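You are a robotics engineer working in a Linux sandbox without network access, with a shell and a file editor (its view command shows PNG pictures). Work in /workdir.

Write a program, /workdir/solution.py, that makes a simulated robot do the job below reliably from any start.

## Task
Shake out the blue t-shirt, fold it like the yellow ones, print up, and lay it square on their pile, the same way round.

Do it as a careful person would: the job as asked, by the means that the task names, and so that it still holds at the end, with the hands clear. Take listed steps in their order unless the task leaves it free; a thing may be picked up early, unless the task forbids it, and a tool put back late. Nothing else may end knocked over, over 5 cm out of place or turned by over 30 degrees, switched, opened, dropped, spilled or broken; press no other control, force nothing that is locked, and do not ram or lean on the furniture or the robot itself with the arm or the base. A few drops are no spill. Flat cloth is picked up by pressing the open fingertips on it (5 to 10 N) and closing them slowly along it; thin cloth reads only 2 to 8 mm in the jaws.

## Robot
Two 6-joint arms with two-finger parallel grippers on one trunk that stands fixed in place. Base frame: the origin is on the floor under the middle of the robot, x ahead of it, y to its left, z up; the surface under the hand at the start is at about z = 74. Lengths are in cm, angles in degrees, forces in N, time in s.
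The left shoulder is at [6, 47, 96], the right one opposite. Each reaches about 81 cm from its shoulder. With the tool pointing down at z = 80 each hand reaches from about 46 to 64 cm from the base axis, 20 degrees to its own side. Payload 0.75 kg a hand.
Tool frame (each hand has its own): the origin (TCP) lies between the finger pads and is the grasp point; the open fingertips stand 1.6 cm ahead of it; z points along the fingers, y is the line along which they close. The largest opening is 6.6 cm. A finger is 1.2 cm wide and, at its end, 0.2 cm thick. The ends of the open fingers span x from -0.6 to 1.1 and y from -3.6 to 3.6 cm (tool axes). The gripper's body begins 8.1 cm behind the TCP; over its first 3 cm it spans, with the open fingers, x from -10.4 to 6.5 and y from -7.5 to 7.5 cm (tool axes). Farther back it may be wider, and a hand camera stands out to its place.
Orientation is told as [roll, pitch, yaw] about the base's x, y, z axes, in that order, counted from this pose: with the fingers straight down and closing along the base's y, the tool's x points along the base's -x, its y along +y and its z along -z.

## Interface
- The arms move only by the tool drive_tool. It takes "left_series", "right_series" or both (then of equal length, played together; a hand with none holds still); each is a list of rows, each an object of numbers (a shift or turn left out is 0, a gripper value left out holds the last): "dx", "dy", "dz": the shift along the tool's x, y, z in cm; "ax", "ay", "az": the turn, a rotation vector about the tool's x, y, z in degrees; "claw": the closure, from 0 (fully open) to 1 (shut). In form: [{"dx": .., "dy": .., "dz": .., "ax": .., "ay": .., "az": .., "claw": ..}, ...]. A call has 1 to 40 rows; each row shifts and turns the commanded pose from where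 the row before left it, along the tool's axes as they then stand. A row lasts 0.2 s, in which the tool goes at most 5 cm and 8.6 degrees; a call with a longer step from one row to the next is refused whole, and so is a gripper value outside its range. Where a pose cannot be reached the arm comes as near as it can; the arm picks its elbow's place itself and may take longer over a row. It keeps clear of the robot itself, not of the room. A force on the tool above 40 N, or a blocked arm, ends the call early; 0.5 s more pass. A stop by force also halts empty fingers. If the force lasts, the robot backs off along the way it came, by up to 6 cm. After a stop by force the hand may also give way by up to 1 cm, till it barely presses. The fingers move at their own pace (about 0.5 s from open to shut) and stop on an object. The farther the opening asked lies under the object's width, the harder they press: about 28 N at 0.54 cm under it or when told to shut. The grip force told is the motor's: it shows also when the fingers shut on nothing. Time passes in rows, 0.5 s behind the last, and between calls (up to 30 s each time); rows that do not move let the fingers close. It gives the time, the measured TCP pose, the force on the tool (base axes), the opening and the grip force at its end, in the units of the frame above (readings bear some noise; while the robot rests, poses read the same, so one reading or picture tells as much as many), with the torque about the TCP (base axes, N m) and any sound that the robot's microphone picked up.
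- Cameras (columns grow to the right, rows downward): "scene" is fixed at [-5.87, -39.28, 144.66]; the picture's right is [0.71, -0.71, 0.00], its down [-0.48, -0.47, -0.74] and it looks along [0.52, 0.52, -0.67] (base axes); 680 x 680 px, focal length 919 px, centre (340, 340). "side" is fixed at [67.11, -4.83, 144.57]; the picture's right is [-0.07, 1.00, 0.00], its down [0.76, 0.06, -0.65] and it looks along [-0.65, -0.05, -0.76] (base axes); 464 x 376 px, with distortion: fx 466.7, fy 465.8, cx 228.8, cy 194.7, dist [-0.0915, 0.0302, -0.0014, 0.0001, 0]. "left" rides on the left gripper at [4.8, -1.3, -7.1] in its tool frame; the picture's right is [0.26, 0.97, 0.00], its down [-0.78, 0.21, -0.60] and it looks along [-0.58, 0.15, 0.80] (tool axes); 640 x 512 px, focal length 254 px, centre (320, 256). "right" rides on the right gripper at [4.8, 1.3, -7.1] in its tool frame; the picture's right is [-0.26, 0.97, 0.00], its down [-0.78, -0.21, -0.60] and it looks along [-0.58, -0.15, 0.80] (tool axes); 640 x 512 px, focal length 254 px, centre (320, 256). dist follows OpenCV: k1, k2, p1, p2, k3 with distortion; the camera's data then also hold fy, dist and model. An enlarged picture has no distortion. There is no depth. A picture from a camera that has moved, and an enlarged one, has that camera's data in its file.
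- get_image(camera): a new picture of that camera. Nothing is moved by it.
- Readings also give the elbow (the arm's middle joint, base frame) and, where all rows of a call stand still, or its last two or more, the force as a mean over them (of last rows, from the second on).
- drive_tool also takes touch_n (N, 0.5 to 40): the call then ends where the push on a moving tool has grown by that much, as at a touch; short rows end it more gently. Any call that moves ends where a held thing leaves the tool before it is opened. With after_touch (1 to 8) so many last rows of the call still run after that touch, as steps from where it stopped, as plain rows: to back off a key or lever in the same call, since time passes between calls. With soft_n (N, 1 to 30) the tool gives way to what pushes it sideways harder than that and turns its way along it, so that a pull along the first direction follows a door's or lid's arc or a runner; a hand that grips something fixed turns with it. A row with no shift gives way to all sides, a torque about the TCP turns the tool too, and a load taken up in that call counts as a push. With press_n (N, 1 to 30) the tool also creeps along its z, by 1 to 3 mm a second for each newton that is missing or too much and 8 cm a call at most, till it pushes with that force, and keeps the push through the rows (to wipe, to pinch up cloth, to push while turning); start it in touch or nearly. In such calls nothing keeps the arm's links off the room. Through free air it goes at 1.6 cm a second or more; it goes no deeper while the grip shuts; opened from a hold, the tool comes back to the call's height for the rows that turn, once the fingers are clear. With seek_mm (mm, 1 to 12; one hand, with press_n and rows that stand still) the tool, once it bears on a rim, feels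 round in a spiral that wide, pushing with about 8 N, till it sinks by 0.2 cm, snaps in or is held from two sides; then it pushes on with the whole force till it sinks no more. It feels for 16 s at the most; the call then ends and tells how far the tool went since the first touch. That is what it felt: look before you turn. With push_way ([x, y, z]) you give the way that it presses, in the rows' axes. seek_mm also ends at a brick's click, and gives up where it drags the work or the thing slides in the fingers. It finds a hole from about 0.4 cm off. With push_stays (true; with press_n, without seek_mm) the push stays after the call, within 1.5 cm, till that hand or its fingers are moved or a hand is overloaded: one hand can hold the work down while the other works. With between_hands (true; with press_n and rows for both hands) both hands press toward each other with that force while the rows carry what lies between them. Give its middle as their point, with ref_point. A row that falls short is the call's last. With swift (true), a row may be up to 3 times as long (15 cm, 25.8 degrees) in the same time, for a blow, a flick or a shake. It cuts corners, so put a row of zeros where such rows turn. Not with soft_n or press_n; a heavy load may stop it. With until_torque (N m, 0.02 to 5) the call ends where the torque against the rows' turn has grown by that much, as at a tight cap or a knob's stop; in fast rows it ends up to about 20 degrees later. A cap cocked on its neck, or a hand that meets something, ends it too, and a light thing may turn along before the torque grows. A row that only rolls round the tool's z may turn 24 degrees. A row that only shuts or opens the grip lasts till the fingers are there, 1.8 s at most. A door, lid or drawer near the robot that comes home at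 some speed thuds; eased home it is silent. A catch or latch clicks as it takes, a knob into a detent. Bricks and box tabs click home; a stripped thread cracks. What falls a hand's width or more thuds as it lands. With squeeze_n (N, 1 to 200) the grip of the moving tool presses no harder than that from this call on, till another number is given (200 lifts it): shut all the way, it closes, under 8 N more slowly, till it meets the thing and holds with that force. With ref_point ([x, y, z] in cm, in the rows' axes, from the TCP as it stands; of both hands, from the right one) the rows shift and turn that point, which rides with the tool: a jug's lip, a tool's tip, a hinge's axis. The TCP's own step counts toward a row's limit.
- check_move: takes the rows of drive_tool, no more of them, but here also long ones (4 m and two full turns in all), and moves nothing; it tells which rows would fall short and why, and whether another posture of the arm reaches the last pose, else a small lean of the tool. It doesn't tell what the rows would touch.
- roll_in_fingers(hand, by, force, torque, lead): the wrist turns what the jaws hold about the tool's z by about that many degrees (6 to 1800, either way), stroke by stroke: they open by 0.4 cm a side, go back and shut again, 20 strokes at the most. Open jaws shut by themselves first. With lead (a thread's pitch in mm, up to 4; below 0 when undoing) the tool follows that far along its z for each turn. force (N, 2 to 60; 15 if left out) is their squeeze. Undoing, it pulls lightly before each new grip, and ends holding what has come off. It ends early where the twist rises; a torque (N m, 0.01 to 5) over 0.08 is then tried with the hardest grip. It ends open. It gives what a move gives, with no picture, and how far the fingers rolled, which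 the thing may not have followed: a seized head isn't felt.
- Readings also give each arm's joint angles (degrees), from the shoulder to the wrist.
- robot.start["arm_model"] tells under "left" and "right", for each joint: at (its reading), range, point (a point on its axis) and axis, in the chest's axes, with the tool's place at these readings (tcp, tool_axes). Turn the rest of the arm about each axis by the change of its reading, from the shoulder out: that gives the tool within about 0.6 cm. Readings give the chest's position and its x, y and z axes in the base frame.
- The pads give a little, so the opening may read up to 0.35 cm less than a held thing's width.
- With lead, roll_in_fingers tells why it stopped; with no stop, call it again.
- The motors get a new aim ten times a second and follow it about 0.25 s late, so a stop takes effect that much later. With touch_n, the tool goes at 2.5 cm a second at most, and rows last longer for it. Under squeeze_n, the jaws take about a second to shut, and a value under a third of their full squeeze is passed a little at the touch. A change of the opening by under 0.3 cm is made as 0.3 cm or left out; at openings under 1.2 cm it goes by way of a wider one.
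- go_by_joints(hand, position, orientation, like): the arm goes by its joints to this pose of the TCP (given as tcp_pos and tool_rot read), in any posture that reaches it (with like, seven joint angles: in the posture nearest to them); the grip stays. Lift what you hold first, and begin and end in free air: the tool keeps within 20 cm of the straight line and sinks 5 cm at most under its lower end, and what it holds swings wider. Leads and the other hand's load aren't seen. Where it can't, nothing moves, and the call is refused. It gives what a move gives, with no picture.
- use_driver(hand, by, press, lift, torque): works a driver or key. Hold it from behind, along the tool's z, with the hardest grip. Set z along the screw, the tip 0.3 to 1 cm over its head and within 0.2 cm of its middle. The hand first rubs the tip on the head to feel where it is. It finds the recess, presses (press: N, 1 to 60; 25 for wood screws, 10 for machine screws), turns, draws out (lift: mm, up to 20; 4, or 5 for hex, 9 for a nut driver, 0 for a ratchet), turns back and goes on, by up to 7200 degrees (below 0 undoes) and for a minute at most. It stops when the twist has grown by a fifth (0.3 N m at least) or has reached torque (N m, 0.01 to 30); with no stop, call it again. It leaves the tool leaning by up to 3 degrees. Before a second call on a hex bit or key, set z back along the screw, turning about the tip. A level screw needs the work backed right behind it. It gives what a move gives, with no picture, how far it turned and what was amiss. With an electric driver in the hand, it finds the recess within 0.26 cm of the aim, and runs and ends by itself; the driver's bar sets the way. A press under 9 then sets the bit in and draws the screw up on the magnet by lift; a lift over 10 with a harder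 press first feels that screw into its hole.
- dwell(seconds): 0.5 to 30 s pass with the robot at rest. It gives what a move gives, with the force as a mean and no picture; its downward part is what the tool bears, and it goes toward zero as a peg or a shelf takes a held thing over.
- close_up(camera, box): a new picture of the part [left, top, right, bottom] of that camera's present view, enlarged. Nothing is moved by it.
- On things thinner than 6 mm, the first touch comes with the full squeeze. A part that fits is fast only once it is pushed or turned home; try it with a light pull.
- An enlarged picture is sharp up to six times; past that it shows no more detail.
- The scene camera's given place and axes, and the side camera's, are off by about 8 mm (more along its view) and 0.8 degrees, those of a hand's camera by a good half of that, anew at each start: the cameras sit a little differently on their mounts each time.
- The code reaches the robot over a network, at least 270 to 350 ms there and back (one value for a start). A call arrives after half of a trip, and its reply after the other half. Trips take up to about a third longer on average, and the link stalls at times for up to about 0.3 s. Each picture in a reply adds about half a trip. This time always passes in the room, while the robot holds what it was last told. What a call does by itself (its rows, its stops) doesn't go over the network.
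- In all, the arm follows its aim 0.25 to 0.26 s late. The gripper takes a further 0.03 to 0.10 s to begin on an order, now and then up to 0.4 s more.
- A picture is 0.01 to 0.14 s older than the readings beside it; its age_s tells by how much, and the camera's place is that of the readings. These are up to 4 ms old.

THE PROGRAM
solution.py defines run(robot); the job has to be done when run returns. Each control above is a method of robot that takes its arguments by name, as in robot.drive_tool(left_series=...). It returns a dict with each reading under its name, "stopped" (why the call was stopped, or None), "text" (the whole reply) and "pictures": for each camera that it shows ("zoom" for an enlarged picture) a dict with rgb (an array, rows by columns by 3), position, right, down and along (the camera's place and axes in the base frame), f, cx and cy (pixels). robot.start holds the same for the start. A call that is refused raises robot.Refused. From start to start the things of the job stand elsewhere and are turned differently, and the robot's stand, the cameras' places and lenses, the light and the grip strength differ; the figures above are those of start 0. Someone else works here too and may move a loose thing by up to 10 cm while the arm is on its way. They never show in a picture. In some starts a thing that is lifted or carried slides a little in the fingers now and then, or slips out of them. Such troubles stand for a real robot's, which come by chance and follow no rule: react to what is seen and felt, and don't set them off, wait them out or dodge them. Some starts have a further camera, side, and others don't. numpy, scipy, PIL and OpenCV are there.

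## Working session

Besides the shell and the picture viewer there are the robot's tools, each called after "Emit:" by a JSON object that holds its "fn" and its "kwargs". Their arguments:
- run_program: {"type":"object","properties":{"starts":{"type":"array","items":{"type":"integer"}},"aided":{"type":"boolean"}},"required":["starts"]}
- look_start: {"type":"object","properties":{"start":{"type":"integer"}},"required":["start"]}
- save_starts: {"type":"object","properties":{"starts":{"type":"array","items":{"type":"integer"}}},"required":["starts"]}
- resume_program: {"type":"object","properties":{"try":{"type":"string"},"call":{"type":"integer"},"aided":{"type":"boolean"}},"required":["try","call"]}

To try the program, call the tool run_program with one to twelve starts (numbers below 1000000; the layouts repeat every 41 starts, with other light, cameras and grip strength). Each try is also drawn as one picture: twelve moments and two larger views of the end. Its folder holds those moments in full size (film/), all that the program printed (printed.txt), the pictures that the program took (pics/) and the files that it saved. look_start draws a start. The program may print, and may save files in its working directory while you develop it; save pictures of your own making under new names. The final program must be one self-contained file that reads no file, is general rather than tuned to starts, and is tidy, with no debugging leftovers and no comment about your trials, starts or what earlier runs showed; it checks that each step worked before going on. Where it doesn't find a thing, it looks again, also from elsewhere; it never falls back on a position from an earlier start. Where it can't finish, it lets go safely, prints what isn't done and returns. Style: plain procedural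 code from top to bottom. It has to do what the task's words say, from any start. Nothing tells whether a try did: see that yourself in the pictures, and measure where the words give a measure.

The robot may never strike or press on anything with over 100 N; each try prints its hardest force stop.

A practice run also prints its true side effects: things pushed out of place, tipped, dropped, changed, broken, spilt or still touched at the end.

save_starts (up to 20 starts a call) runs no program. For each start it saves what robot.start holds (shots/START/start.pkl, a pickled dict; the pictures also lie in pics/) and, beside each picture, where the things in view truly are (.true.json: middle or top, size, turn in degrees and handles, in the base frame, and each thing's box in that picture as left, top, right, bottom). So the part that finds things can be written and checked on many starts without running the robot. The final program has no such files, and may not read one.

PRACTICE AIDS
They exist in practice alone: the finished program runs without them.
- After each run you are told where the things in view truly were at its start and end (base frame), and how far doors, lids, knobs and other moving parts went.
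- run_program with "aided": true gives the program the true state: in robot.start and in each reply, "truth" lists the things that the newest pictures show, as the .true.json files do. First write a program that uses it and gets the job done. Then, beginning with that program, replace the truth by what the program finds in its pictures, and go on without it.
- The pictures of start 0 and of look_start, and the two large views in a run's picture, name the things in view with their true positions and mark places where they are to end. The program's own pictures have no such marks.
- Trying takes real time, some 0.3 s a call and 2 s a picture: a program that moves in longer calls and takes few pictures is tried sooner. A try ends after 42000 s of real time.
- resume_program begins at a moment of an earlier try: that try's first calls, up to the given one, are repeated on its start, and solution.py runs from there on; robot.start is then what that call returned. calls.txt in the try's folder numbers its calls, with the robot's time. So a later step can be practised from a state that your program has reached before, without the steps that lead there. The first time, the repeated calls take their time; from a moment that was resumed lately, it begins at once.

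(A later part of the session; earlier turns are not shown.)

Emit:
{"fn": "run_program", "kwargs": {"starts": [8,1,39,0,23,31], "aided": true}}

```text
start 8: the program ran to its end; ended at 102 s after 52 calls; force stops 0; side effects: none; picture: runs/008_start8/film.png
truly, at the start (base frame, cm): blue t-shirt middle [32.9, -12.1, 77.2], its own corners (two of the hem, then the upper outer ends) [[25.8, -15.7, 74.1], [32.1, -12.1, 74.1], [41.4, -19.2, 74.1], [24.8, -7.3, 74.1]], the middle of its top edge [41.5, -10.8, 74.5], 20% lying open; checked napkin middle [35.2, -48.4, 76.5], its own corners [[33.0, -48.2, 75.2], [33.1, -36.9, 74.4], [35.0, -59.7, 77.2], [31.7, -54.5, 74.0]], 19% lying open; folded yellow t-shirt middle [41.1, 32.0, 77.1], turned -88.0 degrees; folded yellow t-shirt middle [42.2, 31.4, 75.0], turned -90.0 degrees
truly, at the end (base frame, cm): blue t-shirt middle [32.9, -12.1, 77.2], its own corners (two of the hem, then the upper outer ends) [[25.8, -15.7, 74.1], [32.1, -12.1, 74.1], [41.4, -19.2, 74.1], [24.8, -7.3, 74.1]], the middle of its top edge [41.5, -10.8, 74.5], 20% lying open; folded yellow t-shirt middle [41.6, 28.2, 77.1], turned -101.0 degrees; folded yellow t-shirt middle [42.6, 27.4, 75.0], turned -104.0 degrees; checked napkin middle [35.2, -48.4, 76.5], its own corners [[33.0, -48.2, 75.2], [33.1, -36.9, 74.4], [35.0, -59.7, 77.2], [31.7, -54.5, 74.0]], 19% lying open
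reach 74 off [ 0.2 -0.6] -2

start 1: the program ran to its end; ended at 106 s after 52 calls; force stops 0; side effects: none; picture: runs/008_start1/film.png
truly, at the start (base frame, cm): blue t-shirt middle [41.2, -16.0, 77.2], its own corners (two of the hem, then the upper outer ends) [[33.4, -17.7, 74.1], [40.4, -15.8, 74.1], [47.5, -25.0, 74.1], [34.6, -9.3, 74.1]], the middle of its top edge [49.8, -17.0, 74.5], 20% lying open; checked napkin middle [40.2, -53.4, 76.5], its own corners [[38.0, -53.2, 75.2], [38.1, -41.9, 74.4], [40.0, -64.7, 77.2], [36.7, -59.5, 74.0]], 19% lying open; folded yellow t-shirt middle [46.2, 25.4, 77.1], turned -99.0 degrees; folded yellow t-shirt middle [47.0, 23.9, 75.0], turned -102.0 degrees
truly, at the end (base frame, cm): blue t-shirt middle [41.2, -16.0, 77.2], its own corners (two of the hem, then the upper outer ends) [[33.4, -17.7, 74.1], [40.4, -15.8, 74.1], [47.5, -25.0, 74.1], [34.6, -9.3, 74.1]], the middle of its top edge [49.8, -17.0, 74.5], 20% lying open; folded yellow t-shirt middle [45.2, 21.7, 77.1], turned -102.0 degrees; folded yellow t-shirt middle [46.5, 20.6, 75.0], turned -103.0 degrees; checked napkin middle [40.2, -53.4, 76.5], its own corners [[38.0, -53.2, 75.2], [38.1, -41.9, 74.4], [40.0, -64.7, 77.2], [36.7, -59.5, 74.0]], 19% lying open
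reach 74 off [-0.7 -0.5] 2

start 39: the program ran to its end; ended at 82 s after 42 calls; force stops 0; side effects: none; picture: runs/008_start39/film.png
truly, at the start (base frame, cm): blue t-shirt middle [36.7, -10.2, 77.2], its own corners (two of the hem, then the upper outer ends) [[28.9, -11.8, 74.1], [35.9, -10.0, 74.1], [42.9, -19.3, 74.1], [30.2, -3.4, 74.1]], the middle of its top edge [45.3, -11.3, 74.5], 21% lying open; checked napkin middle [40.2, -53.4, 76.5], its own corners [[38.0, -53.2, 75.2], [38.1, -41.9, 74.4], [40.0, -64.7, 77.2], [36.7, -59.5, 74.0]], 19% lying open; folded yellow t-shirt middle [45.3, 25.7, 77.1], turned -76.0 degrees; folded yellow t-shirt middle [46.7, 25.8, 75.0], turned -79.0 degrees
truly, at the end (base frame, cm): blue t-shirt middle [36.7, -10.2, 77.2], its own corners (two of the hem, then the upper outer ends) [[28.9, -11.8, 74.1], [35.9, -10.0, 74.1], [42.9, -19.3, 74.1], [30.2, -3.4, 74.1]], the middle of its top edge [45.3, -11.3, 74.5], 21% lying open; folded yellow t-shirt middle [42.8, 24.0, 77.1], turned -71.0 degrees; folded yellow t-shirt middle [44.4, 24.2, 75.0], turned -74.0 degrees; checked napkin middle [40.2, -53.4, 76.5], its own corners [[38.0, -53.2, 75.2], [38.1, -41.9, 74.4], [40.0, -64.7, 77.2], [36.7, -59.5, 74.0]], 19% lying open
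reach 77 off [-2.3 -1.5] 4

start 0: the program ran to its end; ended at 90 s after 43 calls; force stops 0; side effects: none; picture: runs/008_start0/film.png
truly, at the start (base frame, cm): blue t-shirt middle [36.7, -9.7, 77.2], its own corners (two of the hem, then the upper outer ends) [[29.1, -7.5, 74.1], [36.2, -9.2, 74.1], [38.1, -20.7, 74.1], [34.0, -0.6, 74.1]], the middle of its top edge [43.9, -14.6, 74.5], 21% lying open; checked napkin middle [40.2, -43.4, 76.5], its own corners [[38.0, -43.2, 75.2], [38.1, -31.9, 74.4], [40.0, -54.7, 77.2], [36.7, -49.5, 74.0]], 19% lying open; folded yellow t-shirt middle [45.3, 36.2, 77.1], turned -76.0 degrees; folded yellow t-shirt middle [46.6, 36.3, 75.0], turned -79.0 degrees
truly, at the end (base frame, cm): blue t-shirt middle [36.7, -9.7, 77.2], its own corners (two of the hem, then the upper outer ends) [[29.1, -7.5, 74.1], [36.2, -9.2, 74.1], [38.1, -20.7, 74.1], [34.0, -0.6, 74.1]], the middle of its top edge [43.9, -14.6, 74.5], 21% lying open; folded yellow t-shirt middle [43.8, 34.9, 77.1], turned -71.0 degrees; folded yellow t-shirt middle [45.4, 35.3, 75.0], turned -74.0 degrees; checked napkin middle [40.2, -43.4, 76.5], its own corners [[38.0, -43.2, 75.2], [38.1, -31.9, 74.4], [40.0, -54.7, 77.2], [36.7, -49.5, 74.0]], 19% lying open
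reach 75 off [-1.4 -1.1] 6

start 23: the program ran to its end; ended at 89 s after 43 calls; force stops 0; side effects: none; picture: runs/008_start23/film.png
truly, at the start (base frame, cm): blue t-shirt middle [38.9, -9.9, 77.2], its own corners (two of the hem, then the upper outer ends) [[31.0, -9.4, 74.1], [38.3, -9.5, 74.1], [42.7, -20.3, 74.1], [34.3, -1.6, 74.1]], the middle of its top edge [47.0, -13.1, 74.5], 21% lying open; folded yellow t-shirt middle [45.4, 38.0, 77.1], turned -89.0 degrees; folded yellow t-shirt middle [46.5, 37.2, 75.0], turned -91.0 degrees; checked napkin middle [40.2, -43.4, 76.5], its own corners [[38.0, -43.2, 75.2], [38.1, -31.9, 74.4], [40.0, -54.7, 77.2], [36.7, -49.5, 74.0]], 19% lying open
truly, at the end (base frame, cm): blue t-shirt middle [38.9, -9.9, 77.2], its own corners (two of the hem, then the upper outer ends) [[31.0, -9.4, 74.1], [38.3, -9.5, 74.1], [42.7, -20.3, 74.1], [34.3, -1.6, 74.1]], the middle of its top edge [47.0, -13.1, 74.5], 21% lying open; folded yellow t-shirt middle [44.4, 37.6, 77.1], turned -90.0 degrees; folded yellow t-shirt middle [46.1, 37.2, 75.0], turned -90.0 degrees; checked napkin middle [40.2, -43.4, 76.5], its own corners [[38.0, -43.2, 75.2], [38.1, -31.9, 74.4], [40.0, -54.7, 77.2], [36.7, -49.5, 74.0]], 19% lying open
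reach 74 off [-0.9 -0.5] 0

start 31: the program ran to its end; ended at 84 s after 42 calls; force stops 0; side effects: none; picture: runs/008_start31/film.png
truly, at the start (base frame, cm): blue t-shirt middle [39.4, -10.7, 77.2], its own corners (two of the hem, then the upper outer ends) [[32.3, -14.3, 74.1], [38.6, -10.7, 74.1], [47.9, -17.8, 74.1], [31.3, -5.9, 74.1]], the middle of its top edge [48.0, -9.5, 74.5], 21% lying open; folded yellow t-shirt middle [45.7, 30.6, 77.1], turned -75.0 degrees; folded yellow t-shirt middle [47.1, 30.7, 75.0], turned -78.0 degrees; checked napkin middle [40.2, -43.4, 76.5], its own corners [[38.0, -43.2, 75.2], [38.1, -31.9, 74.4], [40.0, -54.7, 77.2], [36.7, -49.5, 74.0]], 19% lying open
truly, at the end (base frame, cm): blue t-shirt middle [39.4, -10.7, 77.2], its own corners (two of the hem, then the upper outer ends) [[32.3, -14.3, 74.1], [38.6, -10.7, 74.1], [47.9, -17.8, 74.1], [31.3, -5.9, 74.1]], the middle of its top edge [48.0, -9.5, 74.5], 21% lying open; folded yellow t-shirt middle [43.9, 29.6, 77.1], turned -70.0 degrees; folded yellow t-shirt middle [45.3, 29.7, 75.0], turned -73.0 degrees; checked napkin middle [40.2, -43.4, 76.5], its own corners [[38.0, -43.2, 75.2], [38.1, -31.9, 74.4], [40.0, -54.7, 77.2], [36.7, -49.5, 74.0]], 19% lying open
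reach 74 off [-1.8 -0.9] 4
```

```bash
cd /workdir/dev; for s in 8 1 39 0 23 31; do echo == $s; grep -h '^pile\|^push' ../runs/008_start$s/trace.txt | cut -c1-150; done; grep -A1 '^#4[3-8] move' ../runs/008_start8/trace.txt | cut -c1-130;  grep -A1 '^#4[3-8] move' ../runs/008_start1/trace.txt | cut -c1-130
```

```text
== 8
pile [41.2  31.32] 2.39 3.50 22.27 18.84 -36.60
pile [41.13 31.76] 1.91 22.30 18.59 [([41.1, 32.0, 77.1], 2.0), ([42.2, 31.4, 75.0], 0.0)]
push [-1.2  -7.91] -21 0.00 5.54 -88.09 12
pile [39.92 25.08] -19.98 22.38 18.70 [([39.8, 25.3, 77.1], -20.0), ([40.7, 25.1, 75.0], -21.0)]
push [1.21 6.69] 21.89 -1.26 -6.60 70.02 12
pile [41.3 31.2] -0.00 22.50 18.70 [([41.3, 31.5, 77.1], -2.0), ([42.4, 31.0, 75.0], -4.0)]
pile [41.63 27.84] -10.89 22.44 18.60 [([41.6, 28.2, 77.1], -11.0), ([42.6, 27.4, 75.0], -14.0)]
== 1
pile [45.37 25.14] -8.53 4.00 22.22 18.82 -41.20
pile [45.48 25.37] -9.46 22.23 18.61 [([46.2, 25.4, 77.1], -9.0), ([47.0, 23.9, 75.0], -12.0)]
push [-1.21 -4.85] -9 0.00 2.01 -99.46 12
pile [44.35 21.76] -21.16 22.40 18.54 [([44.9, 21.8, 77.1], -21.0), ([46.1, 21.5, 75.0], -21.0)]
push [1.12 3.61] 11.70 -1.97 -3.13 68.84 12
pile [44.74 24.82] -7.77 22.58 18.43 [([45.2, 24.8, 77.1], -8.0), ([46.6, 23.5, 75.0], -10.0)]
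pile [44.6  21.68] -11.77 22.40 18.46 [([45.2, 21.7, 77.1], -12.0), ([46.5, 20.6, 75.0], -13.0)]
== 39
pile [45.61 25.68] 14.04 4.50 21.89 18.49 -41.00
pile [45.64 25.84] 14.04 21.93 18.49 [([45.3, 25.7, 77.1], 14.0), ([46.7, 25.8, 75.0], 11.0)]
push [-4.18 -6.82] -21 -35.00 15.45 -75.96 12
pile [42.5 19.6] 0.00 22.10 18.30 [([42.1, 19.5, 77.1], -1.0), ([43.5, 19.0, 75.0], -5.0)]
push [3.14 6.24] 14.04 -33.76 -0.76 90.00 10
pile [43.33 24.31] 18.43 22.37 18.39 [([42.8, 24.0, 77.1], 19.0), ([44.4, 24.2, 75.0], 16.0)]
== 0
pile [45.4 35.9] 14.04 4.00 22.18 19.12 -31.60
pile [45.44 36.24] 14.04 22.13 18.68 [([45.3, 36.2, 77.1], 14.0), ([46.6, 36.3, 75.0], 11.0)]
push [ -4.86 -12.06] -36 -18.00 8.88 -75.96 12
pile [42.   24.91] -22.25 22.14 18.50 [([41.7, 24.8, 77.1], -22.0), ([42.8, 24.7, 75.0], -24.0)]
push [ 3.44 11.32] 36.29 -12.78 -4.38 67.75 12
pile [44.07 35.12] 19.54 22.48 18.54 [([43.8, 34.9, 77.1], 19.0), ([45.4, 35.3, 75.0], 16.0)]
== 23
pile [44.9 37.4] -0.00 4.00 22.10 19.10 -31.80
pile [45.1 37.8] -0.00 22.10 18.70 [([45.4, 38.0, 77.1], 1.0), ([46.5, 37.2, 75.0], -1.0)]
push [ -3.11 -11.59] -30 0.00 2.79 -90.00 12
pile [41.43 27.78] -32.47 22.50 18.52 [([41.7, 28.1, 77.1], -34.0), ([42.7, 27.9, 75.0], -32.0)]
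push [ 3.67 10.02] 32.47 -3.87 -2.77 57.53 12
pile [44.2 37.3] 0.00 22.70 18.50 [([44.4, 37.6, 77.1], 0.0), ([46.1, 37.2, 75.0], 0.0)]
== 31
pile [46.11 30.55] 14.04 4.00 22.13 18.78 -31.40
pile [46.16 30.76] 14.53 22.13 18.68 [([45.7, 30.6, 77.1], 15.0), ([47.1, 30.7, 75.0], 12.0)]
push [ -3.48 -10.43] -30 -18.00 12.36 -75.47 12
pile [43.38 21.47] -17.35 22.25 18.53 [([42.8, 21.3, 77.1], -17.0), ([44.0, 20.9, 75.0], -18.0)]
push [2.78 9.29] 31.89 -15.24 -8.72 72.65 8
pile [44.37 29.89] 18.44 22.31 18.58 [([43.9, 29.6, 77.1], 20.0), ([45.3, 29.7, 75.0], 17.0)]
#44 move 11 real 336 t 88.5 
      l goal [41.3 31.2 81.1] err [0.1 0.2 0.2] tilt 1 F [2.0, -1.2, 2.9] w 6.60
--
#45 move 4 real 343 t 90.0 
      l goal [41.3 31.2 78.5] err [ 0.2 -0.1  0.5] tilt 0 F [-0.4, 0.7, 17.0] w 6.60
--
#46 move 3 real 351 t 91.5 
      l goal [41.3 31.2 78.5] err [ 0.1 -0.2  0.5] tilt 0 F [-7.9, 1.0, 16.8] w 6.57
--
#47 move 4 real 364 t 93.1 
      l goal [41.3 27.2 78.5] err [0.4 0.6 0.6] tilt 0 F [-4.1, 8.0, 12.0] w 6.53
--
#48 move 3 real 373 t 94.7 
      l goal [41.3 27.2 87.1] err [-0.4  0.3 -1.6] tilt 3 F [0.0, 0.7, -4.6] w 6.60
#44 move 11 real 336 t 91.1 
      l goal [44.7 24.8 81.6] err [ 0.1  0.1 -0.2] tilt 0 F [2.0, -0.9, 1.7] w 6.61
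--
#45 move 4 real 342 t 92.8 
      l goal [44.7 24.8 79. ] err [ 0.1 -0.   0.1] tilt 0 F [0.3, 1.0, 4.8] w 6.58
--
#46 move 3 real 352 t 94.3 
      l goal [44.7 24.8 79. ] err [0.1 0.  0.1] tilt 0 F [1.3, -2.0, 5.7] w 6.61
--
#47 move 4 real 363 t 96.0 
      l goal [44.7 20.8 79. ] err [ 0.1  0.6 -0. ] tilt 0 F [-5.4, 5.7, 5.1] w 6.54
--
#48 move 3 real 371 t 97.6 
      l goal [44.7 20.8 87.6] err [-0.4  0.5 -2.4] tilt 3 F [-0.6, 0.8, -3.8] w 6.61
```

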